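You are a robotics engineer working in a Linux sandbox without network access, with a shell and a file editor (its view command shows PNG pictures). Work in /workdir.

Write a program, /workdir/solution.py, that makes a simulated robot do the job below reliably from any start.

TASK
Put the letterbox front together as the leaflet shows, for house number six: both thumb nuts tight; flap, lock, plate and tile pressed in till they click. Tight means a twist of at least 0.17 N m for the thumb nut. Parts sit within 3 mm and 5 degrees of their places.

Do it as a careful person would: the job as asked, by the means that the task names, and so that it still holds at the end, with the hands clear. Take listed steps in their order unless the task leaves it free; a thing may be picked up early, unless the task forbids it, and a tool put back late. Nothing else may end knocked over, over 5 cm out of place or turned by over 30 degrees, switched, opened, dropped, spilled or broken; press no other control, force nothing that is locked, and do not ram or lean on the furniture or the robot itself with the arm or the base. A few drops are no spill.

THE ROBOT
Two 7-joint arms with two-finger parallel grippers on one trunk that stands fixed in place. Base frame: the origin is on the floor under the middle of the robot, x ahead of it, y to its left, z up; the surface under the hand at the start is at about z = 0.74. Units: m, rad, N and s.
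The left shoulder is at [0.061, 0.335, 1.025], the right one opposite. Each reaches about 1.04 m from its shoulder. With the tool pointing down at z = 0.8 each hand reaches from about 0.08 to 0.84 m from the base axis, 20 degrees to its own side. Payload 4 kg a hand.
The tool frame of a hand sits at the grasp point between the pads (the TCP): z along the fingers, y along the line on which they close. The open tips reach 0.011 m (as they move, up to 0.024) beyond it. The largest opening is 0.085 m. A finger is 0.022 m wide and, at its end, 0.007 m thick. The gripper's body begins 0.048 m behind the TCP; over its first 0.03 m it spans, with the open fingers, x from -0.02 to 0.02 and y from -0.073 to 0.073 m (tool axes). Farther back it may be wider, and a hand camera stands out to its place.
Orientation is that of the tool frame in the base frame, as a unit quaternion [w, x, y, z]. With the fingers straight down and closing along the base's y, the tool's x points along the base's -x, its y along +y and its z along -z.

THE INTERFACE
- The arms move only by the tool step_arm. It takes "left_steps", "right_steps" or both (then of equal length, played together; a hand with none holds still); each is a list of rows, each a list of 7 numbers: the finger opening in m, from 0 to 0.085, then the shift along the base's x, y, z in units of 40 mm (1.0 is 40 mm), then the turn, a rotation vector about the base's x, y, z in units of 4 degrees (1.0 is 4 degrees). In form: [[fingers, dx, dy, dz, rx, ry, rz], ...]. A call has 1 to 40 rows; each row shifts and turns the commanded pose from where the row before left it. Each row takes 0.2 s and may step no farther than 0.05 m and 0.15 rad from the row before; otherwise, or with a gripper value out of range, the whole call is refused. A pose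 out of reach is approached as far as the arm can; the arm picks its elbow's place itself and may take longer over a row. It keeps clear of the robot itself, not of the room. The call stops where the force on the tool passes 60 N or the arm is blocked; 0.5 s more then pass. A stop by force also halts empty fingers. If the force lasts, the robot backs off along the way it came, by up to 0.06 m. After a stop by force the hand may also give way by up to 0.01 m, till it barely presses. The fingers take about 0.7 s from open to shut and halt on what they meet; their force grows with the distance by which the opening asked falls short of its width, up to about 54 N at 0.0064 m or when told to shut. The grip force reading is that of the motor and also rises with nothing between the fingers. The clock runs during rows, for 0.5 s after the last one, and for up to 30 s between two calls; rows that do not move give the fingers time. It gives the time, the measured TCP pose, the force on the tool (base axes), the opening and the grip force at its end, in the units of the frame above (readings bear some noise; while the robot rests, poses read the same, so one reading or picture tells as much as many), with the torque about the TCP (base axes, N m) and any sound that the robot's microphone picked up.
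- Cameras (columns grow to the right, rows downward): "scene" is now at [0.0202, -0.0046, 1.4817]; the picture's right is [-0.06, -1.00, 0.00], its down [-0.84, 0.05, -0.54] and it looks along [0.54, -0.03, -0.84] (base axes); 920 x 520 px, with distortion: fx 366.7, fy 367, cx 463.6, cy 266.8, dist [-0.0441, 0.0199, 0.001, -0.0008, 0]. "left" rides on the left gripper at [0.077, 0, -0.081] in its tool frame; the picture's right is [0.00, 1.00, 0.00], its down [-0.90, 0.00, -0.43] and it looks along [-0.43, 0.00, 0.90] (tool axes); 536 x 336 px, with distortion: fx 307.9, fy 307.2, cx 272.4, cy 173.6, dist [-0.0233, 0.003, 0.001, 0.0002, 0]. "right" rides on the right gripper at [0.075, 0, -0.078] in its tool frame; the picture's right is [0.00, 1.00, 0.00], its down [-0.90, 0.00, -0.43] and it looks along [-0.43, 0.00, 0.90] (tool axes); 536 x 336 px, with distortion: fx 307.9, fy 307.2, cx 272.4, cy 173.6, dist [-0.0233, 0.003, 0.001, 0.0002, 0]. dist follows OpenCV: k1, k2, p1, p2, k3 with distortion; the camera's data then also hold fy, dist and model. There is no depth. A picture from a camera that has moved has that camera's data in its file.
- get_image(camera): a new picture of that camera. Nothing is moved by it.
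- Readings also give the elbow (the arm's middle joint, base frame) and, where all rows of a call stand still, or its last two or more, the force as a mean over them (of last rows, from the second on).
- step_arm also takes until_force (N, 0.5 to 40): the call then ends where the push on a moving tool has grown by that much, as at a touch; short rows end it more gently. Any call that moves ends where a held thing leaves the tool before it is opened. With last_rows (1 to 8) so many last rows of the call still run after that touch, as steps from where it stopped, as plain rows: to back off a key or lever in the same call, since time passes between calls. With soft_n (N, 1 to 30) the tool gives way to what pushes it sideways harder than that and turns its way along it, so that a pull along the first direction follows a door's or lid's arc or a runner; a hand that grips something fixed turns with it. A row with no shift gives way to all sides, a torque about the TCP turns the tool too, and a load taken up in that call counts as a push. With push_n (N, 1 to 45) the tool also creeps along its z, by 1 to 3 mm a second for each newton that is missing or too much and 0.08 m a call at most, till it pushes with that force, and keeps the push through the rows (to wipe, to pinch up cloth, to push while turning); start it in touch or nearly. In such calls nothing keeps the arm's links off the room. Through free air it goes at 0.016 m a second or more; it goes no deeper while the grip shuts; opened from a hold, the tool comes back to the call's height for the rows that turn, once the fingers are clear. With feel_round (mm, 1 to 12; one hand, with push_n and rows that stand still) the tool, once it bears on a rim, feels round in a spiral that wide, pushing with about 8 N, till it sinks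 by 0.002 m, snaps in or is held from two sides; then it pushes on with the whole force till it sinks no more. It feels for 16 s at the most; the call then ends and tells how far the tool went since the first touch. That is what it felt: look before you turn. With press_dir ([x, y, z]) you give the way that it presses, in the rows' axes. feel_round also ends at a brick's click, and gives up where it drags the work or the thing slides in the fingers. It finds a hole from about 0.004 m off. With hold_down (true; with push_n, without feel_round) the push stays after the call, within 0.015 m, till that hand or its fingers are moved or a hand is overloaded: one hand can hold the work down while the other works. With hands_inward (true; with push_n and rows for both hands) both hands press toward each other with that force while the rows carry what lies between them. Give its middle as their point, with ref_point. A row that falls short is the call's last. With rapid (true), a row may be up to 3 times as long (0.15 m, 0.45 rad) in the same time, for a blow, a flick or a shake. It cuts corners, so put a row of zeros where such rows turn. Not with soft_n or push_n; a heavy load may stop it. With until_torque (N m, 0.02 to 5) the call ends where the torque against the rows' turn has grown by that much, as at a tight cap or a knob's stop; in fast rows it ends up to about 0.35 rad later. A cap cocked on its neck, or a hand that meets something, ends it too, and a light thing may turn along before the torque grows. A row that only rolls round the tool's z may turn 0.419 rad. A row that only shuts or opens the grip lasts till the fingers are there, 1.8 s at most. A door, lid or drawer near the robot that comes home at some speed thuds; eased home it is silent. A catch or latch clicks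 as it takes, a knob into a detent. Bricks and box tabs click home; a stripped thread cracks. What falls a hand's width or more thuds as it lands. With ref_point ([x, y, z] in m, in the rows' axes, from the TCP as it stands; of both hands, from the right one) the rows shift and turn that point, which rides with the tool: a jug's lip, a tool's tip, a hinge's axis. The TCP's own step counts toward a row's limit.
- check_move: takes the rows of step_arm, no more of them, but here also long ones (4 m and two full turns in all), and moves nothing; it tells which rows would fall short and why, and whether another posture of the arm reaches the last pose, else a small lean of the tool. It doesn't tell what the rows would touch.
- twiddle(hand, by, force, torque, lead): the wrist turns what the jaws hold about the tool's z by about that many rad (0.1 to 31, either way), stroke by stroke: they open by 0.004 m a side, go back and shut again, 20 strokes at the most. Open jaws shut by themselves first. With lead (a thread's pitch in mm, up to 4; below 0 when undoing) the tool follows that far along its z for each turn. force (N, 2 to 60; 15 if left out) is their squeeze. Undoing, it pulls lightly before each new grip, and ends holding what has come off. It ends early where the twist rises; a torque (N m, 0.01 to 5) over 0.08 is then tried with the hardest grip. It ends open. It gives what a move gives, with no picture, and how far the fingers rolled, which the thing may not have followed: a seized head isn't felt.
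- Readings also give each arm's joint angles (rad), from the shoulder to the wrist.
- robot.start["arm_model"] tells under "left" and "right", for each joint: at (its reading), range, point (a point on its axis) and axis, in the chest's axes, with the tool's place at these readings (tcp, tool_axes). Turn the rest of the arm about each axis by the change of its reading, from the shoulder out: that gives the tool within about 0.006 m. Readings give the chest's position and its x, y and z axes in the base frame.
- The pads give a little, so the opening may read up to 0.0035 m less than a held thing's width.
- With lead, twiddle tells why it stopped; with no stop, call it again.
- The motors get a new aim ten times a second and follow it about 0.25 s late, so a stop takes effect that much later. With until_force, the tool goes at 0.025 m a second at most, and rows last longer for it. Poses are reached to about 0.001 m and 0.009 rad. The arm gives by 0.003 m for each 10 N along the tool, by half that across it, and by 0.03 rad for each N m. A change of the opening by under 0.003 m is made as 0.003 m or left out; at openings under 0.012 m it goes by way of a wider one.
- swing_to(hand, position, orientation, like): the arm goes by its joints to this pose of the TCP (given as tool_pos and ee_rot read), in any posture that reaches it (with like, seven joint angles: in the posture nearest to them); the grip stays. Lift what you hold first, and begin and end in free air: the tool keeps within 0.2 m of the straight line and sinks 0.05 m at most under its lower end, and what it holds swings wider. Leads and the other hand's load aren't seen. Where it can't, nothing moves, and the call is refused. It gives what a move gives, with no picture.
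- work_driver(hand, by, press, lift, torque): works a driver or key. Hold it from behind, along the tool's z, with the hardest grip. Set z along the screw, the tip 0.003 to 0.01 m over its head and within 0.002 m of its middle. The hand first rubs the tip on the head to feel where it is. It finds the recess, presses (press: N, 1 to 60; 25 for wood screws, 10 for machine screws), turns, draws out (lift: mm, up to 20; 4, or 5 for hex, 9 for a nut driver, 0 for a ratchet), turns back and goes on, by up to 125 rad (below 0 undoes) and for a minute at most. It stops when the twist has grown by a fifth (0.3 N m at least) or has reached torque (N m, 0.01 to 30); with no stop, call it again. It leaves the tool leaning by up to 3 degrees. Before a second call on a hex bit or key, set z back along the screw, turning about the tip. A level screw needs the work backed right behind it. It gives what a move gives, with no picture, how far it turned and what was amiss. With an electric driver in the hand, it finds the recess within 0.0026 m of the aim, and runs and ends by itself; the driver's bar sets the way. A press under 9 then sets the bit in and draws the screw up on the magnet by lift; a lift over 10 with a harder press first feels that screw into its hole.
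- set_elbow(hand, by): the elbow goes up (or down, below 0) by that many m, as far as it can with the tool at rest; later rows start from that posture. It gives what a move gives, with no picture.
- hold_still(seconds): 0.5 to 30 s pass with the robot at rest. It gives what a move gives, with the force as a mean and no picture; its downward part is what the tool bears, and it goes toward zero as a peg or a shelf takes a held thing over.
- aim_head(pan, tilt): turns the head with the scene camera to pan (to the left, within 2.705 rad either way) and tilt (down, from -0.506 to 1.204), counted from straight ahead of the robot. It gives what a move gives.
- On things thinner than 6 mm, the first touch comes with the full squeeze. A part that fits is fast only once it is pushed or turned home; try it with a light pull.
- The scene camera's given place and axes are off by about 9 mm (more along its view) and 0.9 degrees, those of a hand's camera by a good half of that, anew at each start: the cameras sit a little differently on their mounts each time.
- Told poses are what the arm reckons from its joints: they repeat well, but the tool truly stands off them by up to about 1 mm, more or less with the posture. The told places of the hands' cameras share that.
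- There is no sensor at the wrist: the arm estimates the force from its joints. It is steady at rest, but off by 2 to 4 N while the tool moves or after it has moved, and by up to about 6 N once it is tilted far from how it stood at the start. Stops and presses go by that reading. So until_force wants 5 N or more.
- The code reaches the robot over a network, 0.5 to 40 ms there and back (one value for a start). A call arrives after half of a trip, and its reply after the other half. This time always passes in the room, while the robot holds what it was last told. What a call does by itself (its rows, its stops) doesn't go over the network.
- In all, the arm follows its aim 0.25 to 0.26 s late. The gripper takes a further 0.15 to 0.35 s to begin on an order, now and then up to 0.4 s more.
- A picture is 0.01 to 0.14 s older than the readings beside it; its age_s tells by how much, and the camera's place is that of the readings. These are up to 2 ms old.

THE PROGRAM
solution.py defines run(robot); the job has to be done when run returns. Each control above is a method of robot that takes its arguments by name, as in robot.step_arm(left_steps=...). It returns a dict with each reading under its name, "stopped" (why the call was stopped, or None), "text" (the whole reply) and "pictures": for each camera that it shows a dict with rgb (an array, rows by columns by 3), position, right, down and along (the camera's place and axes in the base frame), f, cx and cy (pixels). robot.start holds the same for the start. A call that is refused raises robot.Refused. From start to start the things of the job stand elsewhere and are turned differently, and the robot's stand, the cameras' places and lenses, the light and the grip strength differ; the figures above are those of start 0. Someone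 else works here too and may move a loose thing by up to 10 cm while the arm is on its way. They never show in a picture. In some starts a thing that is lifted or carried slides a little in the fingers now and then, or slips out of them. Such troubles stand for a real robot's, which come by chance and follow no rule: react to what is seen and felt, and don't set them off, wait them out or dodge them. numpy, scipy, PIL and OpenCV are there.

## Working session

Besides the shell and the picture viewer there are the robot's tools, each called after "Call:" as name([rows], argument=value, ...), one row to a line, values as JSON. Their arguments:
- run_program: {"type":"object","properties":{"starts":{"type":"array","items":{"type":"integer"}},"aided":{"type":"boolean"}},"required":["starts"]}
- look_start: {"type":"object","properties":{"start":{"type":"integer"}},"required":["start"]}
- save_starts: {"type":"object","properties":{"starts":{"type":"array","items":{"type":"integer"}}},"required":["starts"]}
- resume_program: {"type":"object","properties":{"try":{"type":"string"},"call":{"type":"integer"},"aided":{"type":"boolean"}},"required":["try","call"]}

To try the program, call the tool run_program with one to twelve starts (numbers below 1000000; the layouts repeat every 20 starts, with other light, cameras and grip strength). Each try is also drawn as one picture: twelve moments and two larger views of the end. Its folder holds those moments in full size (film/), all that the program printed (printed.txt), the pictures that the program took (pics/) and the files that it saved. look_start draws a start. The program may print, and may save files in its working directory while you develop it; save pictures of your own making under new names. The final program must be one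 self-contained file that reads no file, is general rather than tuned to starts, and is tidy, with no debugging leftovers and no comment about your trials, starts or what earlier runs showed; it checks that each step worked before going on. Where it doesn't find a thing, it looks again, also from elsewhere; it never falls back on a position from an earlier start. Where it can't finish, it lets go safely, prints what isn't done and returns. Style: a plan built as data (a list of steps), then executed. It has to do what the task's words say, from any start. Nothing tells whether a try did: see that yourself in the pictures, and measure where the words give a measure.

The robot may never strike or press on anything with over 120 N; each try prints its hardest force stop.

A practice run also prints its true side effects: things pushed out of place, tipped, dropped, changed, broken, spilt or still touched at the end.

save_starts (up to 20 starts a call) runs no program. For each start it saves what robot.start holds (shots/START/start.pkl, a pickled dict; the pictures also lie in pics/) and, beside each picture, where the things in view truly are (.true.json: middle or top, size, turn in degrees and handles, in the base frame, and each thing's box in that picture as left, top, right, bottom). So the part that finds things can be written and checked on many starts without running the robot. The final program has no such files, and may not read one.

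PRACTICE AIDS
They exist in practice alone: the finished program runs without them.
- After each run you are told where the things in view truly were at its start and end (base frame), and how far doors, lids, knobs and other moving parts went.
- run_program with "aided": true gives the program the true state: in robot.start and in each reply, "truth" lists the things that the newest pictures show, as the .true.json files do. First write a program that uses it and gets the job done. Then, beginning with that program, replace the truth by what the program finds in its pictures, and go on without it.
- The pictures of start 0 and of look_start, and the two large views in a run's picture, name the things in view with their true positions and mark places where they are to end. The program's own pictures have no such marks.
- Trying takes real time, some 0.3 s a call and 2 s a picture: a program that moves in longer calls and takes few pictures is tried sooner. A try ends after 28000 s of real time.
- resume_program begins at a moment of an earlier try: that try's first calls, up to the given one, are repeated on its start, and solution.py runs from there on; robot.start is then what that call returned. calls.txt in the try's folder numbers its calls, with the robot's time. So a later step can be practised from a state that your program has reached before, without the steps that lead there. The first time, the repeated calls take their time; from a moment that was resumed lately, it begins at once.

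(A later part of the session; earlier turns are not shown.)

```bash
cd /workdir && cat src/c_vision.py src/d_finder.py
```

```text
# ---------------------------------------------------------------- pictures and fitting shapes to them

class View:
    """A picture with its camera. `fix` takes the camera's told pose to its true one."""

    def __init__(self, picture, fix=np.eye(4)):
        self.rgb = np.asarray(picture["rgb"], np.float32)
        self.tone = cv2.GaussianBlur(self.rgb * (110 / self.rgb.mean()), (0, 0), 0.6)
        self.told = np.eye(4)
        axes = np.array([picture["right"], picture["down"], picture["along"]]).T
        self.told[:3, :3] = Rotation.from_matrix(axes).as_matrix()
        self.told[:3, 3] = np.array(picture["position"]) * 1000
        self.camera = self.told @ fix
        self.focus = np.array([picture["f"], picture.get("fy", picture["f"])])
        self.middle = np.array([picture["cx"], picture["cy"]])
        self.lens = np.array(picture.get("dist", np.zeros(5)), float)
        self.tool = None
        self.fingers = []

    @cached_property
    def hue(self):
        """This view without light and shade, in which shiny things show their outline."""
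        out = copy.copy(self)
        logs = np.log(cv2.GaussianBlur(self.rgb / self.rgb.mean((0, 1)), (0, 0), 0.7) + 0.1)
        out.tone = (200 * (logs - logs.mean(2, keepdims=True))).astype(np.float32)
        out.__dict__.pop("slopes", None)
        return out

    @cached_property
    def slopes(self):
        """For each pixel the sums over the colours of the squared slopes: xx, 2 xy, yy."""
        x, y = (cv2.Sobel(cv2.GaussianBlur(self.tone, (0, 0), 0.8), cv2.CV_32F, *order) / 8 for order in ((1, 0), (0, 1)))
        return np.dstack([(x * x).sum(2), 2 * (x * y).sum(2), (y * y).sum(2)])

    def pixels(self, local):
        """Where points, given in the camera's frame, show."""
        k1, k2, p1, p2, k3 = self.lens
        depth = np.maximum(local[..., 2], 1.0)
        x, y = np.clip(local[..., 0] / depth, -2, 2), np.clip(local[..., 1] / depth, -2, 2)
        square = x * x + y * y
        gain = 1 + square * (k1 + square * (k2 + square * k3))
        return np.stack([x * gain + 2 * p1 * x * y + p2 * (square + 2 * x * x),
                         y * gain + 2 * p2 * x * y + p1 * (square + 2 * y * y)], -1) * self.focus + self.middle

    def project(self, points):
        return self.pixels(apply(inv(self.camera), points))

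    def inside(self, pixels, margin=4):
        rows, columns = self.rgb.shape[:2]
        return ((pixels >= margin) & (pixels < np.array([columns, rows]) - margin)).all(-1)

    def plane(self, image, at, half_x, half_y, step):
        """`image` as it lies in the x-y plane of a pose; rows run along y."""
        x, y = np.meshgrid(span(half_x, step), span(half_y, step))
        return sample(image, self.project(apply(at, np.stack([x, y, 0 * x], -1))))


def sample(image, pixels, mode=cv2.INTER_LINEAR):
    pixels = pixels.astype(np.float32)
    return cv2.remap(image, pixels[..., 0], pixels[..., 1], mode)


def hidden(eye, points, shape, shrink):
    """Which points a shape hides from an eye, all in the shape's own frame."""
    way = points - eye
    way = np.where(np.abs(way) < 1e-9, 1e-9, way)
    out = np.zeros(len(points), bool)
    for low, high in shape.boxes:
        one, two = (np.array(low) + shrink - eye) / way, (np.array(high) - shrink - eye) / way
        out |= np.maximum(np.minimum(one, two).max(1), 0) < np.minimum(np.maximum(one, two).min(1), 1)
    for x, y, across, low, high in shape.posts:
        one, two = (low + shrink - eye[2]) / way[:, 2], (high - shrink - eye[2]) / way[:, 2]
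        first, last = np.maximum(np.minimum(one, two), 0), np.minimum(np.maximum(one, two), 1)
        to_axis = np.array([x, y]) - eye[:2]
        nearest = np.clip(way[:, :2] @ to_axis / (way[:, :2] ** 2).sum(1), first, last)
        out |= (first < last) & (norm(way[:, :2] * nearest[:, None] - to_axis, axis=1) < across / 2 - shrink)
    return out


def in_picture(view, local, points):
    """The pixels of edge points and the edges' directions there; `local` is the shape's pose in the camera."""
    pixels = view.pixels(apply(local, points[:, :3]))
    return pixels, unit(view.pixels(apply(local, points[:, :3] + 0.2 * points[:, 3:])) - pixels)


def silhouette(view, local, bodies):
    """Edge points round the joint outline of convex bodies."""
    clouds = [view.pixels(apply(local, body)).astype(np.float32) for body in bodies]
    orders = [cv2.convexHull(cloud, returnPoints=False)[:, 0] for cloud in clouds]
    out = []
    for body, cloud, order in zip(bodies, clouds, orders):
        loop = np.r_[order, order[0]]
        length = np.r_[0, np.cumsum(norm(np.diff(cloud[loop], axis=0), axis=1))]
        before, here, after = (
            np.stack([np.interp(np.linspace(0, length[-1], 48, endpoint=False) + offset, length[:-1], axis,
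                                period=max(length[-1], 1e-6)) for axis in body[order].T], 1) for offset in (-1, 0, 1))
        rest = [other[hull] for other, hull in zip(clouds, orders) if other is not cloud]
        free = [all(cv2.pointPolygonTest(hull, tuple(pixel), True) < -1.5 for hull in rest)
                for pixel in view.pixels(apply(local, here))]
        out.append(np.hstack([here, unit(after - before)])[free])
    return np.vstack(out)


def outline(view, shape, at, others=()):
    """The edge points of a shape that a view shows clearly: not hidden, and not close beside another edge."""
    at = at @ shape.own
    eye = apply(inv(at), view.camera[:3, 3])
    edges = list(shape.edges)
    if shape.bodies:
        edges.append(silhouette(view, inv(view.camera) @ at, shape.bodies))
    label = np.concatenate([np.full(len(edge), i) for i, edge in enumerate(edges + shape.faint)])
    points = np.vstack(edges + shape.faint)
    pixels, way = in_picture(view, inv(view.camera) @ at, points)
    seen = view.inside(pixels) & ~hidden(eye, points[:, :3], shape, 0.15)
    for other, other_at in list(others) + view.fingers:
        into = inv(other_at @ other.own) @ at
        seen &= ~hidden(apply(into, eye), apply(into, points[:, :3]), other, -1.0 if other.edges else 0.0)
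    points, pixels, way, label = points[seen], pixels[seen], way[seen], label[seen]
    gap = pixels[None] - pixels[:, None]
    across = np.abs(gap[..., 0] * way[:, None, 1] - gap[..., 1] * way[:, None, 0])
    beside = ((across > 0.6) & (across < 3.0) & (norm(gap, axis=2) < 7) & (np.abs(way @ way.T) > 0.97)
              & (label[None] != label[:, None]))
    points = points[(label < len(edges)) & ~beside.any(1)]
    return np.hstack([apply(shape.own, points[:, :3]), points[:, 3:] @ shape.own[:3, :3].T])


def find_edges(view, local, points, reach):
    """For each edge point the picture's edge within `reach` pixels: its place, its normal, whether there is one."""
    pixels, way = in_picture(view, local, points)
    normal = np.c_[-way[:, 1], way[:, 0]]
    steps = span(reach + 1.5, 0.5)
    across = pixels[:, None] + steps[None, :, None] * normal[:, None]
    profile = sum(sample(view.tone, across + k * way[:, None], cv2.INTER_CUBIC) for k in (-2, -1, 0, 1, 2)) / 5
    slope = norm(profile[:, 2:] - profile[:, :-2], axis=2)
    before, here, after = slope[:, :-2], slope[:, 1:-1], slope[:, 2:]
    merit = here * ((here > before) & (here >= after)) * np.exp(-0.5 * (steps[2:-2] / reach) ** 2)
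    best = np.arange(len(points)), merit.argmax(1)
    bend = np.minimum(before[best] - 2 * here[best] + after[best], -1e-6)
    offset = steps[2:-2][best[1]] + np.clip(0.25 * (before[best] - after[best]) / bend, -0.5, 0.5)
    return pixels + offset[:, None] * normal, normal, merit[best] > 4


def adjust(sights, poses, spread, reaches, start=None):
    """Fits unknowns, each 0 +- its spread, so that edge points fall on the pictures' edges.

    `sights` lists (view, points); `poses(unknowns)` gives each sight's pose in its camera.
    Returns the unknowns and, for each sight, the share of its points that fit.
    """
    spread = np.asarray(spread, float)
    values = np.zeros(len(spread)) if start is None else np.array(start, float)

    def misses(trial):
        return np.concatenate([((view.pixels(apply(local, points[:, :3])) - place) * normal).sum(1)
                               for (view, points), local, (place, normal, _) in zip(sights, poses(trial), found)])

    for reach in reaches:
        found = [find_edges(view, local, points, reach) for (view, points), local in zip(sights, poses(values))]
        usable = np.concatenate([edge[2] for edge in found])
        miss = misses(values)
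        slopes = np.stack([(misses(values + 0.01 * axis) - miss) / 0.01 for axis in np.eye(len(spread))], 1)
        step = np.zeros(len(spread))
        for _ in range(5):
            weight = usable / (1 + ((miss + slopes @ step) / (reach / 4)) ** 2) ** 2
            step = -np.linalg.solve(slopes.T * weight @ slopes + np.diag(spread ** -2.0),
                                    slopes.T @ (weight * miss) + values / spread ** 2)
        values = values + step
    fits = usable & (np.abs(misses(values)) < 0.9)
    return values, [share.mean() for share in np.split(fits, np.cumsum([len(p) for _, p in sights])[:-1])]


def search(view, points, at, radius, turn, heights):
    """Yields the likeliest poses of edge points, with their merits, for `at` shifted, turned and raised so far."""
    step = max(1.0, 2.2 * norm(at[:3, 3] - view.camera[:3, 3]) / view.focus[0])
    yaws = span(turn, min(5.0, np.degrees(1.5 * step / norm(points[:, :2], axis=1).mean())))
    starts = [pose(at[:3, 3]) @ flat(z=height, yaw=yaw) @ pose(-at[:3, 3]) @ at for yaw in yaws for height in heights]
    shifts = np.array(list(itertools.product(span(radius, step), span(radius, step), [0.0])))
    points, to_camera = points[::max(1, len(points) // 150)], inv(view.camera)
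    merits = np.zeros((len(starts), len(shifts)))
    for start, merit in zip(starts, merits):
        way = in_picture(view, to_camera @ start, points)[1]
        pixels = view.pixels(apply(to_camera @ start, points[:, :3]) + (shifts @ to_camera[:3, :3].T)[:, None])
        weights = np.c_[way[:, 1] ** 2, -way[:, 0] * way[:, 1], way[:, 0] ** 2]
        strength = np.sqrt(np.maximum((sample(view.slopes, pixels) * weights).sum(2), 0))
        merit[:] = (strength / (strength + 6)).mean(1)
    for index in np.argsort(-merits.ravel())[:400]:
        yield pose(shifts[index % len(shifts)]) @ starts[index // len(shifts)], merits.flat[index]


def distinct(trials, points, count):
    """The first `count` poses among trials that put the points in clearly different places."""
    out = []
    for at, _ in trials:
        if all(norm(apply(at, points) - apply(other, points), axis=1).mean() > 3 for other in out):
            out.append(at)
            if len(out) == count:
                break
    return out


def refine(view, shape, at, spread, others=(), reaches=(4, 3, 2, 2)):
    """A shape's pose near `at` and the share of its edges that fit; `spread` is per shift and turn, in its own axes."""
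    points = outline(view, shape, at, others)
    if len(points) < 10:
        return at, 0.0
    local = inv(view.camera) @ at
    values, (share,) = adjust([(view, points)], lambda v: [local @ pose(v[:3], v[3:])], spread, reaches)
    return at @ pose(values[:3], values[3:]), share


def locate(view, shape, at, spread, radius, turn=0.0, heights=(0,), others=()):
    """As refine, but for a shape that may lie `radius` and `turn` away from `at`."""
    points = outline(view, shape, at, others)
    if len(points) < 10:
        return at, 0.0
    trials = [at] + distinct(search(view, points, at, radius, turn, heights), points[:, :3], 4)
    return max((refine(view, shape, trial, spread, others) for trial in trials),
               key=lambda result: result[1] - 0.03 * apart(result[0], at)[0] / radius)


FREE = (4, 4, 4, 1, 1, 2)
LYING = (3, 3, 0.3, 0.05, 0.05, 3)
ASKEW = (3, 3, 3, 5, 5, 3)


def calibrate(views, shape, seen_at):
    """The mounting error of a hand camera, from views of one shape that lies on the table."""
    sights = [(view, outline(view, shape, at)) for view, at in zip(views, seen_at)]
    locals_ = [inv(view.camera) @ at for view, at in zip(views, seen_at)]
    rough = flat(*np.mean([at[:2, 3] for at in seen_at], 0), TABLE, yaw_of(seen_at[0]))
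    spread = np.array([5, 5, 12, 0.7, 0.7, 0.7, 20, 20, 0.3, 5])

    def poses(values):
        return [inv(view.told @ pose(values[:3], values[3:6])) @ rough @ flat(*values[6:]) for view in views]

    def misses(values):
        return np.concatenate([(apply(one, points[::8, :3]) - apply(two, points[::8, :3])).ravel()
                               for one, two, (_, points) in zip(poses(values), locals_, sights)])

    values = np.zeros(10)
    for _ in range(3):
        miss = misses(values)
        slopes = np.stack([(misses(values + 0.01 * axis) - miss) / 0.01 for axis in np.eye(10)], 1)
        values -= np.linalg.solve(slopes.T @ slopes / 25 + np.diag(spread ** -2.0),
                                  slopes.T @ miss / 25 + values / spread ** 2)
    error = np.sqrt(3 * np.mean(misses(values) ** 2))
    return pose(values[:3], values[3:6]), rough @ flat(*values[6:]), error


# ---------------------------------------------------------------- finding the parts from afar

AREA = flat(580, 60, TABLE), 460, 620   # the middle and the half sides of what the hands can get at


def ramp(values, start, full):
    return np.clip((values - start) / (full - start), 0, 1).astype(np.float32)


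def average(image, boxes, yaw, step):
    """For each place in a picture of the table, its mean over the ground that boxes cover, turned about that place."""
    half = max(norm(np.abs(corners).max(0)[:2]) for corners in boxes)
    x, y = np.meshgrid(span(half, step), span(half, step))
    local = apply(flat(yaw=-yaw), np.stack([x, y, 0 * x], -1))[..., :2]
    mask = np.any([((local >= low[:2]) & (local <= high[:2])).all(-1) for low, high in boxes], 0)
    return np.maximum(cv2.filter2D(image, -1, np.float32(mask / mask.sum()), borderType=cv2.BORDER_CONSTANT), 0)


def fence(length, width, gap, thick=8):
    """Boxes that run round a rectangle at a distance."""
    x, y = (length + thick) / 2 + gap, (width + thick) / 2 + gap
    return [box(i * x, j * y, 2 * x * abs(j) + thick, 2 * y * abs(i) + thick, 0, 0)
            for i, j in ((-1, 0), (1, 0), (0, -1), (0, 1))]


@dataclass
class Patch:
    """How a thing shows from afar: one material on its face, another all round it."""
    material: str
    face: list
    ground: str
    around: list
    height: float
    period: float = 180.0
    least: float = 0.0      # a face that is filled no more than this counts for nothing
    crowded: float = 0.0    # what a side counts for when something else lies right beside it


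PATCHES = {
    "frame": Patch("pale", SHAPES["frame"].boxes, "wood", fence(250, 182, 22), 30, 360, 0.5, 0.6),
    "hatch": Patch("pale", [box(0, 0, 208, 96, 0, 0)], "wood", fence(214, 102, 10), 9),
    "panel": Patch("pale", [box(0, 0, 196, 50, 0, 0)], "wood", fence(202, 56, 8), 18),
    "flap": Patch("dark", [box(0, 0, 208, 26, 0, 0)], "wood", fence(214, 30, 6), 6),
    "plate": Patch("blue", [box(0, 0, 48, 24, 0, 0)], "bare", fence(50, 24, 8), 9),
    "tile": Patch("speck", [box(0, 0, 34, 44, 0, 0)], "bare", fence(34, 44, 8), 9),
    "nut": Patch("speck", [box(0, 0, 20, 20, 0, 0)], "bare", fence(24, 24, 6), 11, 5),
    "lock": Patch("brass", [box(0, 0, 20, 16, 0, 0)], "bare", fence(28, 22, 6), 11),
}


class Overview:
    """A picture of the table from afar, with a map for each material of how surely the pixels show it."""

    def __init__(self, view):
        self.view = view
        red, green, blue = np.moveaxis(np.log(cv2.GaussianBlur(view.rgb, (0, 0), 0.6) + 8), 2, 0)
        traits = np.dstack([(red + green + blue) / 3, red - green, green - blue])
        ahead = view.plane(traits, flat(500, 50, TABLE), 280, 380, 8).reshape(-1, 3)
        ahead = ahead[ahead[:, 0] > 0]
        low, high = np.percentile(ahead[:, 1], (60, 90))
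        wood = np.median(ahead[(ahead[:, 1] >= low) & (ahead[:, 1] <= high)], 0)
        light, redness, yellowness = np.moveaxis(traits - wood, 2, 0)
        pallor = -redness - yellowness
        window = int(82.5 * view.focus[0] / (view.camera[2, 3] - TABLE)) | 1
        sheen = cv2.medianBlur(np.uint8(np.clip(pallor, 0, 0.3) * 800), min(window, 151)) / 800
        plain, speck = ramp(pallor, 0.12, 0.28), ramp(pallor - sheen, 0.08, 0.22)
        coloured = ramp(yellowness - redness, 0.1, 0.24)

        self.maps = {"wood": 1 - np.maximum(plain, coloured), "bare": 1 - np.maximum((plain + speck) / 2, coloured),
                     "pale": plain * ramp(light, -0.05, 0.2), "dark": plain * ramp(light, 0.15, -0.05),
                     "speck": speck, "blue": ramp(pallor, 0.45, 0.7),
                     "brass": np.maximum(ramp(yellowness - np.abs(redness), 0.03, 0.12), 0.6 * speck)}
        self.top = np.uint8((np.abs(redness) < 0.05) & (np.abs(pallor) < 0.1) & (light > -0.3))
        self.news = None

    def compare(self, earlier):
        """Maps where things show now that an earlier picture from the same place did not show."""
        low, high = cv2.erode(earlier.tone, np.ones((3, 3))), cv2.dilate(earlier.tone, np.ones((3, 3)))
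        change = norm(self.view.tone - np.clip(self.view.tone, low, high), axis=2)
        self.news = cv2.morphologyEx(ramp(change, 6, 16) * np.float32(self.maps["wood"] < 0.7), cv2.MORPH_CLOSE, np.ones((5, 5)))

    def newness(self, shape, at):
        """How much of a thing would lie where the picture has changed."""
        return sample(self.news, self.view.project(apply(at, cloud(shape)))[None]).mean()

    def changes(self, shape, step=3.0):
        """The places of the changes that are most like a thing in size."""
        middle, half_x, half_y = AREA
        _, _, facts, middles = cv2.connectedComponentsWithStats(np.uint8(self.level(self.news, 26, step) > 0.5))
        misfits = np.abs(np.log(facts[1:, cv2.CC_STAT_AREA] * step ** 2 / np.ptp(cloud(shape)[:, :2], axis=0).prod()))
        return [middle @ flat(*(middles[1 + i] * step - (half_x, half_y)), 26) for i in np.argsort(misfits)[:3]
                if misfits[i] < 3]

    def mask(self, pixels):
        out = np.zeros(self.view.rgb.shape[:2], np.float32)
        return cv2.fillConvexPoly(out, cv2.convexHull(np.round(pixels).astype(np.int32)), 1.0)

    def level(self, image, height, step):
        middle, half_x, half_y = AREA
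        return self.view.plane(image, raised(middle, height), half_x, half_y, step)

    def spot(self, name, step=3.0):
        """The pose on the table at which a thing matches best, and how well it does, from 0 to 1."""
        patch, (middle, half_x, half_y) = PATCHES[name], AREA
        face, around = (self.level(self.maps[key], patch.height, step) for key in (patch.material, patch.ground))
        best = middle, 0.0
        for yaw in np.arange(0, patch.period, 5):
            sides = np.sort([average(around, [side], yaw, step) for side in patch.around], 0)
            sides[0] += patch.crowded * (1 - sides[0])
            match = ramp(average(face, patch.face, yaw, step), patch.least, 1) * np.sqrt(sides.prod(0))
            _, merit, _, (column, row) = cv2.minMaxLoc(match)
            if merit > best[1]:
                best = middle @ flat(span(half_x, step)[column], span(half_y, step)[row], 0, yaw), merit
        return best

    def blot(self, shape, at):
        """Paints a thing that has been found over with bare table."""
        covered = cv2.dilate(self.mask(self.view.project(apply(at, cloud(shape)))), np.ones((7, 7))) > 0
        for key, values in self.maps.items():
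            values[covered] = key in ("wood", "bare")

    def clutter(self, step=10.0):
        """Points that may lie within the things not painted over, and points beyond the table's edge.

        The tallest things are leaflets, which lean back.
        """
        middle, half_x, half_y = AREA
        layers = [self.level(self.maps["wood"], height, step) < 0.1 for height in np.arange(0, 280, step)]
        _, labels, facts, _ = cv2.connectedComponentsWithStats(cv2.morphologyEx(self.top, cv2.MORPH_OPEN, np.ones((5, 5))))
        table = self.mask(np.argwhere((labels > 0) & (facts[labels, cv2.CC_STAT_AREA] > 3000))[:, ::-1])
        table = self.level(cv2.erode(table, np.ones((13, 13))), 0, step) > 0.5
        solid = np.logical_and.accumulate([table & layer for layer in layers])
        layer, row, column = np.nonzero(solid)
        points = apply(middle, np.c_[span(half_x, step)[column], span(half_y, step)[row], layer * step])
        points[:, :2] += unit(points[:, :2]) * (0.45 * step * layer * solid[-1, row, column])[:, None]
        row, column = np.nonzero(~table)
        return np.vstack([points, apply(middle, np.c_[span(half_x, step)[column], span(half_y, step)[row], 0 * row - 12])])
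```

```bash
cd /workdir && cat src/e_arm.py src/f_parts.py
```

```text
# ---------------------------------------------------------------- the arms

class Failed(Exception):
    """A step did not work."""


class Link:
    """The robot, its newest readings and the number of clicks that it has heard."""

    def __init__(self, robot):
        self.robot = robot
        self.readings = dict(robot.start)
        self.clicks = 0

    def call(self, control, **arguments):
        try:
            reply = getattr(self.robot, control)(**arguments)
        except self.robot.Refused as refusal:
            raise Failed(f"{control} was refused: {refusal}") from None
        self.readings.update(reply)
        self.clicks += any(line.startswith("heard") and ("snap" in line or "click" in line)
                           for line in reply["text"].splitlines())
        return reply

    def picture(self, camera):
        return self.call("get_image", camera=camera)["pictures"][camera]


class Arm:
    UPPER, FORE, HAND = 421.0, 314.0, 309.0     # from the shoulder to the elbow, the wrist and the TCP
    EASY = 715.0                                # the elbow keeps some bend with the wrist this far out

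    def __init__(self, link, name):
        self.link, self.name = link, name
        self.side = 1 if name == "left" else -1
        self.shoulder = np.array([61.0, 335.0 * self.side, 1025.0])
        self.home = flat(300, 480 * self.side, 1080, -90 * self.side) @ DOWN
        self.opening = min(self.width, 85.0)
        self.mount = inv(self.tool) @ View(link.robot.start["pictures"][name]).told
        self.fix = None     # the mounting error of its camera
        self.aim = None     # where it was last told to go
        self.load = None

    def reading(self, what):
        return np.array(self.link.readings[f"{self.name}_{what}"], float)

    @property
    def tool(self):
        out = pose(self.reading("tool_pos") * 1000)
        out[:3, :3] = Rotation.from_quat(np.roll(self.reading("ee_rot"), -1)).as_matrix()
        return out

    @property
    def width(self):
        return float(self.reading("width")) * 1000

    def look(self):
        view = View(self.link.picture(self.name), np.eye(4) if self.fix is None else self.fix)
        view.tool = view.told @ inv(self.mount)
        view.fingers = [(finger_shape(self.width), view.tool)]
        return view

    def bearing(self, at):
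        return np.degrees(np.arctan2(*(at[:2, 3] - self.shoulder[:2])[::-1]))

    def winding(self, at):
        """How far the last joint is turned from its middle with the tool at a pose."""
        return wrap(twist_of(at) - self.bearing(at) - 180)

    def stretch(self, at):
        return norm(apply(at, (0, 0, -self.HAND)) - self.shoulder)

    def bend(self, at):
        """How far the wrist is bent inward with the tool at a pose and the elbow up; at 0 it flips over."""
        way = apply(at, (0, 0, -self.HAND)) - self.shoulder
        far = norm(way)
        dip = np.arccos(np.clip((self.FORE ** 2 + far ** 2 - self.UPPER ** 2) / (2 * self.FORE * far), -1, 1))
        return np.degrees(np.arctan2(-at[2, 2], unit(way[:2]) @ at[:2, 2]) - dip + np.arcsin(way[2] / far))

    def eased(self, at, pivot):
        """A pose leant about a point toward the shoulder, just so far that the arm gets there easily."""
        axis = apply(flat(yaw=self.bearing(pose(pivot))), (0, -1, 0))
        for lean in range(0, 45, 2):
            out = pose(pivot, axis * lean) @ pose(-pivot) @ at
            if self.stretch(out) <= self.EASY:
                break
        return out

    def route(self, goals, step=35.0, sweep=8.0):
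        """Poses, a row apart, through the goals; the wrist turns the way that keeps it off its stops."""
        here = self.tool
        if self.aim is not None and max(apart(self.aim, here)) > 3:
            here = self.aim
        joint = -self.side * np.degrees(self.reading("joint angles")[6])
        winding = joint + wrap(self.winding(here) - joint)
        poses = [here]
        for goal in goals:
            lean, twist = lean_of(here), twist_of(here)
            spin = wrap(twist_of(goal) - twist)
            wound = winding + spin - (self.bearing(goal) - self.bearing(here))
            if abs(wound) > (195 if abs(spin) < 45 else 180):
                spin, wound = spin + wrap(wound) - wound, wrap(wound)
            shift, tilt = goal[:3, 3] - here[:3, 3], lean_of(goal) - lean
            count = int(np.ceil(max(norm(shift) / step, (abs(spin) + norm(tilt)) / sweep, 1e-6)))
            poses += [pose(here[:3, 3] + shift * part, lean + tilt * part) @ flat(yaw=twist + spin * part) @ DOWN
                      for part in np.arange(1, count + 1) / count]
            here, winding = goal, wound
        return poses

    def row(self, shift=(0, 0, 0), turn=(0, 0, 0)):
        return [self.opening / 1000, *(float(v) / 40 for v in shift), *(float(v) / 4 for v in turn)]

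    def rows(self, poses):
        return [self.row(two[:3, 3] - one[:3, 3], turn_of(two @ inv(one))) for one, two in zip(poses, poses[1:])]

    def reaches(self, *goals):
        rows = self.rows(self.route(goals, 200, 45))
        return "fall short" not in self.link.call("check_move", **{self.name + "_steps": rows})["text"]

    def play(self, rows, **options):
        """Plays rows and tells why they were stopped, if they were."""
        for first in range(0, len(rows), 40):
            stopped = self.link.call("step_arm", **{self.name + "_steps": rows[first:first + 40]}, **options)["stopped"]
            if stopped:
                self.aim = None
                return stopped
        return None

    def move(self, *goals, step=35.0, **options):
        rows = self.rows(self.route(goals, step)) + [self.row()]
        self.aim = goals[-1]
        return self.play(rows, **options)

    def go(self, *goals, step=35.0):
        stopped = self.move(*goals, step=step)
        if stopped or max(apart(self.tool, goals[-1])) > 10:
            self.aim = None
            raise Failed(f"the {self.name} hand did not get there: {stopped or 'out of reach'}")

    def lift(self, height):
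        low = self.tool
        stopped = self.move(raised(low, height), step=15)
        if stopped or self.tool[2, 3] < low[2, 3] + height / 2:
            raise Failed(f"the {self.name} hand did not get clear: {stopped or 'out of reach'}")

    def lower(self, goal):
        """Goes gently to a pose, and tells whether it met something on the way."""
        return bool(self.move(goal, step=3, until_force=6))

    def settle(self, goal, lever=20.0):
        """Nudges the tool till what lies up to `lever` from it is where it should be."""
        self.aim = None
        for _ in range(3):
            shift, turn = goal[:3, 3] - self.tool[:3, 3], turn_of(goal @ inv(self.tool))
            if norm(shift[:2]) < 0.4 and abs(np.radians(turn[2])) * lever < 0.4 and abs(shift[2]) < 0.8:
                return
            self.play([self.row(0.6 * shift, 0.6 * turn), self.row()])

    def grip(self, opening):
        self.opening = float(np.clip(opening, 0, 85))
        self.play([self.row()])

    def use(self, control, **arguments):
        """Runs one of the robot's own routines with this hand."""
        self.aim = None
        return self.link.call(control, hand=self.name, **arguments)

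    def swing(self, at, bend):
        """Goes to a pose by the joints, into the posture with the elbow up and the wrist bent so far inward."""
        like = np.radians([-self.side * self.bearing(at), 17, 0, 86, 0, bend, -self.side * self.winding(at)])
        quaternion = np.roll(Rotation.from_matrix(at[:3, :3]).as_quat(), 1)
        self.use("swing_to", position=(at[:3, 3] / 1000).tolist(), orientation=quaternion.tolist(), like=like.tolist())

    def swing_home(self):
        """Goes aside into the usual posture; a wrist that is flipped over is first held straight out and flipped back."""
        with suppress(Failed):
            return self.swing(self.home, 75)
        wrist, axis = apply(self.home, (0, 0, -self.HAND)), apply(flat(yaw=self.bearing(self.home)), (0, -1, 0))
        straight = pose(wrist, 65 * axis) @ pose(-wrist) @ self.home
        self.go(self.home, straight)
        with suppress(Failed):
            self.swing(straight, 15)
        self.go(self.home)


# ---------------------------------------------------------------- how the parts are handled

def marks(z, rings=(), paths=()):
    """Points along rings (x, y, diameter) and along paths of x-y pairs, at a height."""
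    points = [ring(x, y, across, z, 48)[0][:, :2] for x, y, across in rings]
    points += [np.linspace(one, two, 20) for path in paths for one, two in zip(path, path[1:])]
    return np.insert(np.vstack(points), 2, z, axis=1)


SIX = marks(15, [(0, -7, 15.6)], [[(-8, -6), (-7, 3), (-3, 10.5), (5, 15)]])
MAIL = marks(15, [(2.1, -2.2, 7.4), (12.9, 6.1, 0)],
             [[(-18.7, -6.3), (-18.7, 6.3), (-12.6, -2.2), (-6.5, 6.3), (-6.5, -6.3)],
              [(6.5, 1.5), (6.5, -6.3)], [(12.9, 1.5), (12.9, -6.3)], [(18.9, 6.5), (18.9, -6.3)]])
LOCK_HEAD = (0, 0, 22.5)
ANY_WAY = tuple(range(0, 360, 30))


@dataclass
class Part:
    width: float                # between the pads, which close along its y
    tips: tuple                 # where the finger tips hold it
    rim: float                  # how high over its seat it meets the rim of its hole
    sunk: float                 # it is in its hole when it stands no higher than this
    top: float = 0.0            # where it is pressed
    spins: tuple = (0,)         # the turns that leave it as good as the same
    rest: float = 0.0           # how high over the table it waits
    marks: np.ndarray = None    # points that tell which way round it lies
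    ink: float = -1.0           # whether they are lighter or darker than the rest of it


PARTS = {
    "flap": Part(12, (0, 0, 8), rim=8, sunk=5.5, top=21, spins=(0, 180)),
    "hatch": Part(12.5, (0, 42, 9.5), rim=8, sunk=2.5, marks=marks(8.7, [(3, -20, k) for k in (2, 8, 14)])),
    "panel": Part(56, (0, 0, 1.5), rim=17, sunk=12, rest=12, marks=marks(8, [(3, -8, k) for k in (2, 8, 14)])),
    "nut": Part(24.5, (0, 0, 2), rim=9, sunk=7.6, spins=ANY_WAY, marks=marks(0, [(0, 0, 2)])),
    "lock": Part(22.5, (0, 0, 19), rim=16.5, sunk=13, top=29, spins=ANY_WAY),
    "plate": Part(24, (0, 0, 5), rim=3.5, sunk=2.1, top=15, marks=MAIL, ink=1.0),
    "tile": Part(44, (0, 0, 5), rim=3.5, sunk=2.1, top=15, marks=SIX),
}


@dataclass(eq=False)
class Thing:
    """A part where it lies, or, in the hand, where it sits in the tool's frame."""
    kind: str
    at: np.ndarray
    shape: Shape = None     # the way up that it lies; upright if none is given
    askew: bool = False     # it lies on or against something else

    def __post_init__(self):
        self.shape = self.shape or SHAPES[self.kind]

    @property
    def own(self):
        return self.at @ self.shape.own

    @property
    def upright(self):
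        return self.shape.own[2, 2] > 0.99

    @property
    def round(self):
        """It looks the same from all sides."""
        return bool(self.shape.bodies) and abs(self.shape.own[2, 2]) > 0.99

    @property
    def long(self):
        return np.ptp(cloud(self.shape)[:, 0]) > 100

    @property
    def marked(self):
        """It has marks, and they face up."""
        marks = PARTS[self.kind].marks
        return marks is not None and self.shape.own[2, 2] * (1 if marks[0, 2] else -1) > 0.99

    @property
    def rest(self):
        """The height of the rest on which it waits, if it does."""
        rest = PARTS[self.kind].rest
        return rest if abs(self.at[2, 3] - TABLE - rest) < 3 and not self.askew else 0.0

    def points(self, step=8.0):
        return apply(self.at, cloud(self.shape, step))

    def clearest(self, view):
        """The view, or its hues, whichever shows it better."""
        return view.hue if self.kind == "lock" or self.kind == "nut" and not self.askew else view

    def likeness(self, view):
        """How well its marks show where they should, up to 1."""
        part = PARTS[self.kind]
        half_x, half_y, z = np.abs(part.marks).max(0) + (3, 3, 0)
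        face = np.log(view.plane(view.tone.mean(2), self.own @ flat(z=z), half_x, half_y, 0.5) + 5)
        gaps = cKDTree(part.marks[:, :2]).query(np.stack(np.meshgrid(span(half_x, 0.5), span(half_y, 0.5)), -1))[0]
        face, ink = (unit(values - values.mean()) for values in (face.ravel(), np.exp(-(gaps.ravel() / 2.2) ** 2)))
        return part.ink * face @ ink

    def brassiness(self, view):
        """How well brass fills its outline and ends there, up to 1."""
        mask = np.zeros(view.rgb.shape[:2], np.uint8)
        for body in self.shape.bodies:
            cv2.fillConvexPoly(mask, cv2.convexHull(np.round(view.project(apply(self.own, body))).astype(np.int32)), 1)
        if mask.sum() < 50:
            return 0.0
        near = cv2.distanceTransform(1 - mask, cv2.DIST_L2, 3) < 0.4 * np.sqrt(mask.sum())
        yellow = view.hue.tone[near] @ (0, 1, -1)
        yellow = np.clip(yellow, *np.percentile(yellow, (25, 80)))
        return unit(yellow - yellow.mean()) @ unit(mask[near] - mask[near].mean())

    def merit(self, view, share):
        """How well a view shows it, about 1 at best, given the share of its edges that fit."""
        if self.kind == "lock":
            return (share + self.brassiness(view)) / 2
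        return share * (0.5 + self.likeness(view)) if self.marked else share


@dataclass
class Grip:
    at: np.ndarray      # the tool's pose in the thing's frame
    width: float
    cost: float = 0.0


def pinch(tips, width, yaw=0.0, lean=0.0):
    """The tool's pose with the finger tips at a point; leant, with their lower corners at its height."""
    tips = np.add(tips, (0, 0, 11 * abs(np.sin(np.radians(lean)))))
    return flat(*tips, yaw) @ pose(turn=(0, lean, 0)) @ flat(z=tip_reach(width)) @ DOWN


def pinches(tips, width, yaws, leans=(0,)):
    return [Grip(pinch(tips, width, yaw, lean), width, abs(lean) / 4) for yaw in yaws for lean in leans]


def grips(thing):
    """The ways to take a thing so that it can be fitted; on a rest, the pads cover all of its sides."""
    part = PARTS[thing.kind]
    if thing.upright:
        tips = np.subtract(part.tips, (0, 0, 0.7 * thing.rest))
        return pinches(tips, part.width, *((ANY_WAY,) if thing.round else ((0, 180), (0, -8, 8, -16, 16))))
    if thing.kind == "lock" and not thing.round:
        head, back = apply(thing.shape.own, LOCK_HEAD), flat(z=tip_reach(part.width) - 4) @ DOWN
        return [Grip(flat(*head, yaw) @ pose(turn=(0, lean, 0)) @ back, part.width, cost)
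                for yaw, lean, cost in ((180, 45, 0), (180, 55, 0.3), (180, 35, 0.5), (0, -30, 2))]
    return []


def handles(thing):
    """The ways to take a thing so that it can be moved about on the table."""
    if thing.kind == "frame":
        return pinches((0, 20, 36), PARTS["hatch"].width, (0, 180), (0, -15, 15))
    part, size = PARTS[thing.kind], np.ptp(cloud(thing.shape), axis=0)
    if thing.long:
        return pinches(part.tips, part.width, (0, 180), (0, -15, 15, -30, 30)) + [
            grip for x, y, across, low, _ in thing.shape.posts
            for grip in pinches((x, y, low + 2), across, ANY_WAY, (0, -15, 15, -30, 30))]
    x, _, z = apply(thing.shape.own, LOCK_HEAD) if thing.kind == "lock" else (0, 0, size[2] / 2)
    if thing.shape.bodies:
        widths = dict.fromkeys(ANY_WAY if thing.round else (0, 180), part.width)
    else:
        widths = {0: size[1], 90: size[0], 180: size[1], 270: size[0]}
    return [grip for yaw, width in widths.items() for lean in (0, -15, 15, -30, 30, -45, 45, -60, 60)
            for grip in pinches((x, 0, max(2.0, z - 3 - 11 * abs(np.sin(np.radians(lean))))), width, (yaw,), (lean,))]


def rested(shape, at, ground):
    """The pose in which a thing that is let down at a place comes to rest on the table and the `ground` points."""
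    half = np.abs(cloud(shape)[:, :2]).max(0)
    under = apply(inv(at), ground)
    under = under[(np.abs(under[:, :2]) < half).all(1)]
    if not len(under):
        return at
    under = np.vstack([under, [(i * half[0], j * half[1], 0) for i in (-1, 1) for j in (-1, 1)]])
    x, y, height = linprog([0, 0, 1], -np.c_[under[:, :2], np.ones(len(under))], -under[:, 2], bounds=(None, None)).x
    return at @ pose((0, 0, height), unit(np.array([y, -x, 0])) * np.degrees(np.arctan(np.hypot(x, y))))


def keyway(view, lock):
    """By how much the keyway of an upright lock is turned from the y of a pose, and how dark it is."""
    face = np.log(view.plane(view.tone, lock @ flat(z=PARTS["lock"].top), 14, 14, 0.25) + 5).astype(np.float32)
    light, brass = face.mean(2), ramp(face[..., 1] - face[..., 2], 0.1, 0.3)
    depths = np.zeros(180)
    for yaw in range(180):
        left, slot, right = (average(light, [box(x, 0, 1.3, 8, 0, 0)], yaw, 0.25) for x in (-2.4, 0, 2.4))
        depth = (np.minimum(left, right) - slot) * average(brass, fence(4, 10, 0, 2), yaw, 0.25)
        depths[yaw] = depth[24:-24, 24:-24].max()
    weights = np.maximum(depths - 0.75 * depths.max(), 0)
    return np.degrees(np.angle(weights @ np.exp(2j * np.radians(range(180))))) / 2, depths.max()


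def hand_balls(opening):
    """The hand and the wrist as balls in the tool's frame: x, y, z, radius."""
    tip, inner = tip_reach(opening), opening / 2
    pairs = [(6, inner + 4, tip - 6, 6), (-6, inner + 4, tip - 6, 6), (0, inner + 8, tip - 22, 12),
             (0, inner + 16, tip - 48, 20), (0, inner + 5, -65, 24), (70, 22, -88, 24), (52, 22, -150, 30)]
    return np.array([(x, side * y, z, radius) for x, y, z, radius in pairs for side in (-1, 1)]
                    + [(0, 0, z, 46) for z in range(-110, -330, -40)], float)
```

```bash
cd /workdir && cat src/g_bench.py
```

```text
# ---------------------------------------------------------------- the bench: what is where, and moving about it

class Bench:
    MARGIN = 20.0

    def __init__(self, robot):
        self.link = Link(robot)
        self.arms = [Arm(self.link, name) for name in HANDS]
        self.arm = None                 # the one at work; the other is parked
        self.frame = None
        self.fitted = {}                # the parts on the frame by their names, with their poses in it
        self.loose = []
        self.step = None                # the step at hand
        self.wanted = None              # its part, where that was last known to be
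        self.before = None              # the head camera's picture at the beginning of that step
        self.overview = None
        self.bias = np.eye(4)           # takes what the head camera sees to where it is
        self.clutter = np.zeros((0, 3))

    def place_of(self, name):
        return self.frame if name == "frame" else self.frame @ self.fitted[name].at

    def seat_of(self, step):
        return self.place_of(step.base) @ step.seat

    def assembly(self):
        """The frame and the parts on it, by their names."""
        kinds = {} if self.frame is None else {"frame": "frame", **{name: it.kind for name, it in self.fitted.items()}}
        return {name: Thing(kind, self.place_of(name)) for name, kind in kinds.items()}

    # ---- keeping clear

    def others(self, but):
        things = [thing for thing in self.loose if thing is not but]
        return things if but and but.kind == "frame" else things + list(self.assembly().values())

    def ground(self, but, near, radius):
        """Points all through the known things about a place."""
        points = np.vstack([np.zeros((0, 3))] + [thing.points(4) for thing in self.others(but)])
        return points[norm(points[:, :2] - near[:2, 3], axis=1) < radius]

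    def obstacles(self, but=None):
        return cKDTree(np.vstack([self.clutter] + [thing.points() for thing in self.others(but)]))

    def gaps(self, tree, poses, balls):
        """For each ball the least room that it has, up to the margin, with the tool at these poses."""
        middles = np.stack([apply(at, balls[:, :3]) for at in poses])
        room = np.minimum(tree.query(middles, distance_upper_bound=80)[0], middles[..., 2] - TABLE + 12)
        return np.minimum(room.min(0) - balls[:, 3], self.MARGIN)

    def effort(self, tree, arm, at, opening):
        """How awkward a pose of the tool is."""
        cramped = self.MARGIN - self.gaps(tree, [at], hand_balls(opening))
        stretch = arm.stretch(at)
        strains = (abs(arm.winding(at)) - 90) / 45, (abs(stretch - 490) - 200) / 15, (abs(arm.bend(at) - 58) - 40) / 4
        return ((np.maximum(strains, 0) ** 2).sum() + stretch / 400 + (cramped ** 2).sum() / 200
                + 0.6 * (arm is not self.arm))

    def choose(self, options, limit=np.inf):
        """Of options (cost, arm, poses, ...) the cheapest whose poses are in reach, if any; its arm is then at work."""
        for option in sorted(options, key=lambda option: option[0])[:20]:
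            cost, arm, poses = option[:3]
            if cost < limit:
                self.work_with(arm)
                if arm.reaches(*poses):
                    note("chose", arm.name, cost, [(round(arm.winding(at)), round(arm.stretch(at)), round(arm.bend(at))) for at in poses])
                    return option
        return None

    def nearest(self, ways, opening):
        """Of several ways, each a list of the tool's poses, the easiest for either hand, which is then at work."""
        tree = self.obstacles()
        choice = self.choose([(sum(self.effort(tree, arm, at, opening) + tilt_of(at @ DOWN) / 10 for at in way)
                               + abs(arm.winding(way[0]) - arm.winding(arm.tool)) / 360, arm, way)
                              for arm in self.arms for way in ways(arm)])
        if not choice:
            raise Failed("no hand can get there")
        self.arm.opening = opening
        return choice[2]

    def travel(self, goal):
        """Takes the hand at work to a pose by the shortest way that is clear and in reach."""
        arm, tree = self.arm, self.obstacles()
        balls = hand_balls(max(arm.opening, arm.width))
        if arm.load:
            points = arm.load.points(20)
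            balls = np.vstack([balls, np.c_[points, np.zeros(len(points))]])
        ends = arm.tool, goal
        needed, longest = self.gaps(tree, ends, balls) - 3, max(728, *map(arm.stretch, ends))
        shortest = min(280, *map(arm.stretch, ends))

        def way(rise, inward):
            start, end = (raised(at, max(0, min(other[2, 3] for other in ends) + rise - at[2, 3])) for at in ends)
            return [start, *(pose(-inward * unit(at[:3, 3] * (1, 1, 0))) @ at for at in (start, end)), end, goal]

        def fault(goals):
            poses = arm.route(goals, 15)
            stretches = [arm.stretch(at) for at in poses]
            return (np.maximum(needed - self.gaps(tree, poses, balls), 0).max() + len(poses) / 100
                    + max(0, max(stretches) - longest, shortest - min(stretches)))

        arm.go(*min((way(rise, inward) for inward in (0, 90) for rise in (0, 20, 45, 75, 110, 150, 200, 260)), key=fault))

    def park(self):
        if self.arm:
            self.travel(self.arm.home)
            self.arm.swing_home()
        self.arm = None

    def work_with(self, arm):
        if arm is not self.arm:
            self.park()
            self.arm = arm

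    def clear_view(self):
        """Lifts both hands from where they start and swings them aside."""
        for arm in self.arms:
            arm.move(raised(arm.tool, max(0, 1100 - arm.tool[2, 3])))
        for arm in self.arms:
            arm.swing_home()

    # ---- looking

    def vantage(self, at, height, yaws):
        """Takes a hand to where its camera looks down on a pose, and gives the picture."""
        goals = [flat(*at[:3, 3], yaw_of(at) + yaw) @ flat(-35, 0, height) @ DOWN for yaw in yaws]
        self.travel(*self.nearest(lambda arm: [[arm.eased(goal, at[:3, 3])] for goal in goals], 85.0))
        return self.arm.look()

    def look_over(self):
        """Parks the hands and gives the head camera's picture of the table."""
        self.park()
        self.link.call("aim_head", pan=0.0, tilt=0.95)
        return View(self.link.picture("scene"))

    def sweep(self, kind):
        """Yields the places at which a hand camera, from high above the table, seems to see a thing."""
        for x, y in ((420, -170), (650, -170), (650, 280), (420, 280)):
            with suppress(Failed):
                at, merit = Overview(self.vantage(flat(x, y, TABLE), 290, ANY_WAY)).spot(kind)
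                note("sweep", kind, at, merit)
                if merit > 0.35:
                    yield at

    def survey(self, view, kinds):
        """Finds the frame and the loose parts of these kinds in the head camera's picture; gives those that moved."""
        overview = Overview(view)
        seen, merit = overview.spot("frame")
        note("spot frame", seen, merit)
        guesses = [] if self.frame is None else [self.frame]
        if merit > 0.35:
            guesses.insert(0, self.bias @ seen)
            overview.blot(SHAPES["frame"], seen)
        if self.frame is None:
            self.clutter = overview.clutter()
        self.measure_frame(itertools.chain(guesses, self.sweep("frame")))
        if apart(self.frame, seen)[0] < 45:
            self.bias = pose(self.frame[:3, 3] - seen[:3, 3])

        overview = self.overview = Overview(view)
        overview.compare(self.before)
        overview.blot(SHAPES["frame"], inv(self.bias) @ self.frame)
        found = []
        for kind in sorted(kinds, key=list(PATCHES).index):
            at, merit = overview.spot(kind)
            note("spot", kind, at, merit)
            if merit > 0.48:
                found.append(Thing(kind, self.bias @ raised(at, PARTS[kind].rest), LIES[kind][0]))
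                overview.blot(found[-1].shape, raised(at, PARTS[kind].rest))

        def same(old, new):
            return old.kind == new.kind and norm(old.at[:2, 3] - new.at[:2, 3]) < 15

        moved = [new for new in found if not any(same(old, new) for old in self.loose)]
        kept = [old for old in self.loose if any(same(old, new) for new in found)
                or old.kind not in [new.kind for new in moved]]
        self.clutter, self.loose = apply(self.bias, overview.clutter()), kept + moved
        return moved

    def measure_frame(self, guesses):
        """Finds the frame at one of these poses; a hand that has not done so yet learns from it how its camera sits."""
        known = self.frame
        for guess in guesses:
            reverse = known is not None and abs(wrap(yaw_of(guess) - yaw_of(known))) > 90
            self.frame = guess @ flat(yaw=180 * reverse)
            with suppress(Failed):
                for arm in self.arms[::-1]:
                    if arm.fix is None:
                        self.learn_camera(arm)
                at, share = locate(self.vantage(self.frame, 190, ANY_WAY), SHAPES["frame"], self.frame, LYING, 36, 6)
                note("frame", at, share)
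                if share > 0.5:
                    self.frame = flat(*at[:2, 3], TABLE, yaw_of(at))
                    return
        self.frame = known
        raise Failed("the frame is not to be seen")

    def learn_camera(self, arm):
        self.work_with(arm)
        arm.opening = 85.0
        at, views, poses = self.frame, [], []
        for winding, height, radius in ((90, 200, 45), (90, 105, 10), (-90, 105, 40), (-90, 200, 10)):
            yaw = arm.bearing(self.frame) + 180 + winding * arm.side
            self.travel(arm.eased(flat(*at[:2, 3], TABLE, yaw) @ flat(-25, 0, height) @ DOWN, at[:3, 3]))
            view = arm.look()
            at, _ = locate(view, SHAPES["frame"], flat(*at[:3, 3], yaw_of(at)), FREE, radius, 3 if views else 6,
                           span(4 if views else 20, 4))
            at, share = refine(view, SHAPES["frame"], at, FREE)
            note("calib", at, share)
            if share < 0.6:
                raise Failed("the frame is not where the head camera saw it")
            views.append(view)
            poses.append(at)
        fix, at, error = calibrate(views, SHAPES["frame"], poses)
        note("fix", fix[:3, 3], turn_of(fix), at, error)
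        if error > 2.5:
            raise Failed("the frame did not stay where it was")
        arm.fix, self.frame = fix, at

    def sight(self, view, thing, radius, turn, yaws=(0,)):
        """Finds a thing in a hand camera's picture, near where it is thought to lie and turned by one of the yaws."""
        fits = [locate(thing.clearest(view), thing.shape, thing.at @ flat(yaw=yaw), ASKEW if thing.askew else LYING,
                       radius, 0 if thing.round else turn) for yaw in yaws]
        merits = [replace(thing, at=at).merit(view, share) if len(yaws) > 1 else share for at, share in fits]
        note("sight", thing.kind, fits[np.argmax(merits)][0], np.array([share for _, share in fits]) * 100, np.array(merits) * 100, radius)
        if max(merits) < (0.3 if thing.askew else 0.4):
            raise Failed(f"the {thing.kind} is not where it was")
        at = fits[np.argmax(merits)][0]
        thing.at = at @ flat(yaw=yaw_of(thing.at) - yaw_of(at)) if thing.round else at

    def inspect(self, kind):
        """Looks closely at a loose part of a kind, and tells how it lies."""
        thing = self.wanted = next((thing for thing in self.loose if thing.kind == kind), None)
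        if thing is None:
            raise Failed(f"no {kind} is to be seen")
        if thing.long:
            self.sight(self.vantage(thing.at, 150, (0, 180)), thing, 24, 6, (0, 180))
        else:
            self.sight(self.vantage(thing.at, 125, ANY_WAY), thing, 24, 45, (0,) if thing.round else (0, 90, 180, 270))
        return thing

    # ---- looking for a part that is lost

    def credence(self, thing):
        """What seems to lie on something else is believed only where the head camera saw a change."""
        if not thing.askew:
            return 1.0
        return 0.5 + 0.45 * float(ramp(self.overview.newness(thing.shape, inv(self.bias) @ thing.at), 0.05, 0.3))

    def candidates(self, view, thing, cells, ground, others):
        """The likeliest poses of a part that lies one way up, so many cells of a grid about its place."""
        cell, sweep = (30, 15) if thing.long else (16, 30)
        yaws = [0] if thing.round else range(0, 360 if thing.shape.bodies else 180, sweep)
        trials = []
        for x, y, yaw in itertools.product(span(cells * cell, cell), span(cells * cell, cell), yaws):
            at = rested(thing.shape, flat(*(thing.at[:2, 3] + (x, y)), TABLE, yaw), ground)
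            points = outline(view, thing.shape, at, others)
            if tilt_of(at) < 50 and len(points) >= 10:
                trial = replace(thing, askew=at[2, 3] > TABLE + 2)
                heights = sorted({0, 0 if trial.askew else PARTS[thing.kind].rest})
                trial.at, merit = next(search(trial.clearest(view), points, at, cell / 2 + 1,
                                              0 if thing.round else sweep / 2, heights))
                trials.append((trial.at, merit * self.credence(trial)))
        return distinct(sorted(trials, key=lambda trial: -trial[1]), cloud(thing.shape, 30), 6)

    def fits(self, view, start, others):
        """Yields the ways to fit a part to a picture, aslant as it starts or flat on a level near by, with their shares."""
        eye, at, rest = view.camera[:3, 3], start.at, PARTS[start.kind].rest
        trials = [(replace(start, askew=True), ASKEW)]
        for level in {0, rest, 35, 43}:
            if abs(at[2, 3] - TABLE - level) < (12 if start.long else 8):
                place = eye + (at[:3, 3] - eye) * (TABLE + level - eye[2]) / (at[2, 3] - eye[2])
                trials.append((replace(start, at=flat(*place, yaw_of(at)), askew=level > rest), LYING))
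        for (trial, spread), yaw in itertools.product(trials, (0, 180) if start.shape.edges else (0,)):
            fit, share = refine(trial.clearest(view), trial.shape, trial.at @ flat(yaw=yaw), spread, others, (5, 4, 3, 2, 2))
            yield replace(trial, at=fit), share

    def recognise(self, view, kind, near, cells):
        """The likeliest way in which a picture shows a part near a place, however it lies, and its merit up to 1."""
        ground = self.ground(None, near, 210 if Thing(kind, near).long else 80)
        others = [(thing.shape, thing.at) for thing in self.others(None)]
        face = self.wanted.own[:3, 2] if self.wanted else np.array([0, 0, 1.0])
        seat, best = self.seat_of(self.step), (None, 0.0)
        for shape in LIES[kind]:
            starts = [near] + self.candidates(view, Thing(kind, near, shape), cells, ground, others)
            if Thing(kind, near, shape).upright and apart(near, seat)[0] < 100:
                starts += [raised(seat, part * PARTS[kind].sunk) for part in (0, 0.7)]
            for at in starts:
                for thing, share in self.fits(view, Thing(kind, at, shape), others):
                    merit = thing.merit(view, share) * self.credence(thing) + 0.03 * thing.own[:3, 2] @ face
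                    best = max(best, (thing, merit), key=lambda result: result[1])
        note("recognise", kind, *([LIES[kind].index(best[0].shape), best[0].at, best[0].askew] if best[0] else []), best[1], near, cells)
        return best

    def hunt(self, kind, places):
        """Looks at one place after another, and then more closely, till it finds a part there."""
        for place in places:
            with suppress(Failed):
                heights = (190, 150) if Thing(kind, place).long else (140, 115)
                thing, merit = self.recognise(self.vantage(flat(*place[:2, 3], TABLE + 20), heights[0], ANY_WAY), kind, place, 2)
                if merit > 0.4:
                    view = self.vantage(thing.at, heights[1], (0, 180) if thing.long else ANY_WAY)
                    thing, merit = self.recognise(view, kind, thing.at, 1)
                if merit > 0.5:
                    self.overview.blot(thing.shape, inv(self.bias) @ thing.at)
                    self.clutter = apply(self.bias, self.overview.clutter())
                    self.loose.insert(0, thing)
                    self.wanted = thing
                    return thing
        raise Failed(f"no {kind} is to be seen")

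    def recover(self, kind, kinds):
        """Looks over the table anew after a mishap, and for the part of a kind, if one is given, wherever it is."""
        self.loose = [thing for thing in self.loose if thing is not self.wanted]
        moved = self.survey(self.look_over(), kinds)
        if kind:
            self.loose = [thing for thing in self.loose if thing.kind != kind or thing not in moved]
            places = [thing.at for thing in moved + [self.wanted] if thing and thing.kind == kind]
            places += [self.bias @ at for at in self.overview.changes(LIES[kind][0])]
            self.hunt(kind, itertools.chain(places, self.sweep(kind)))
```

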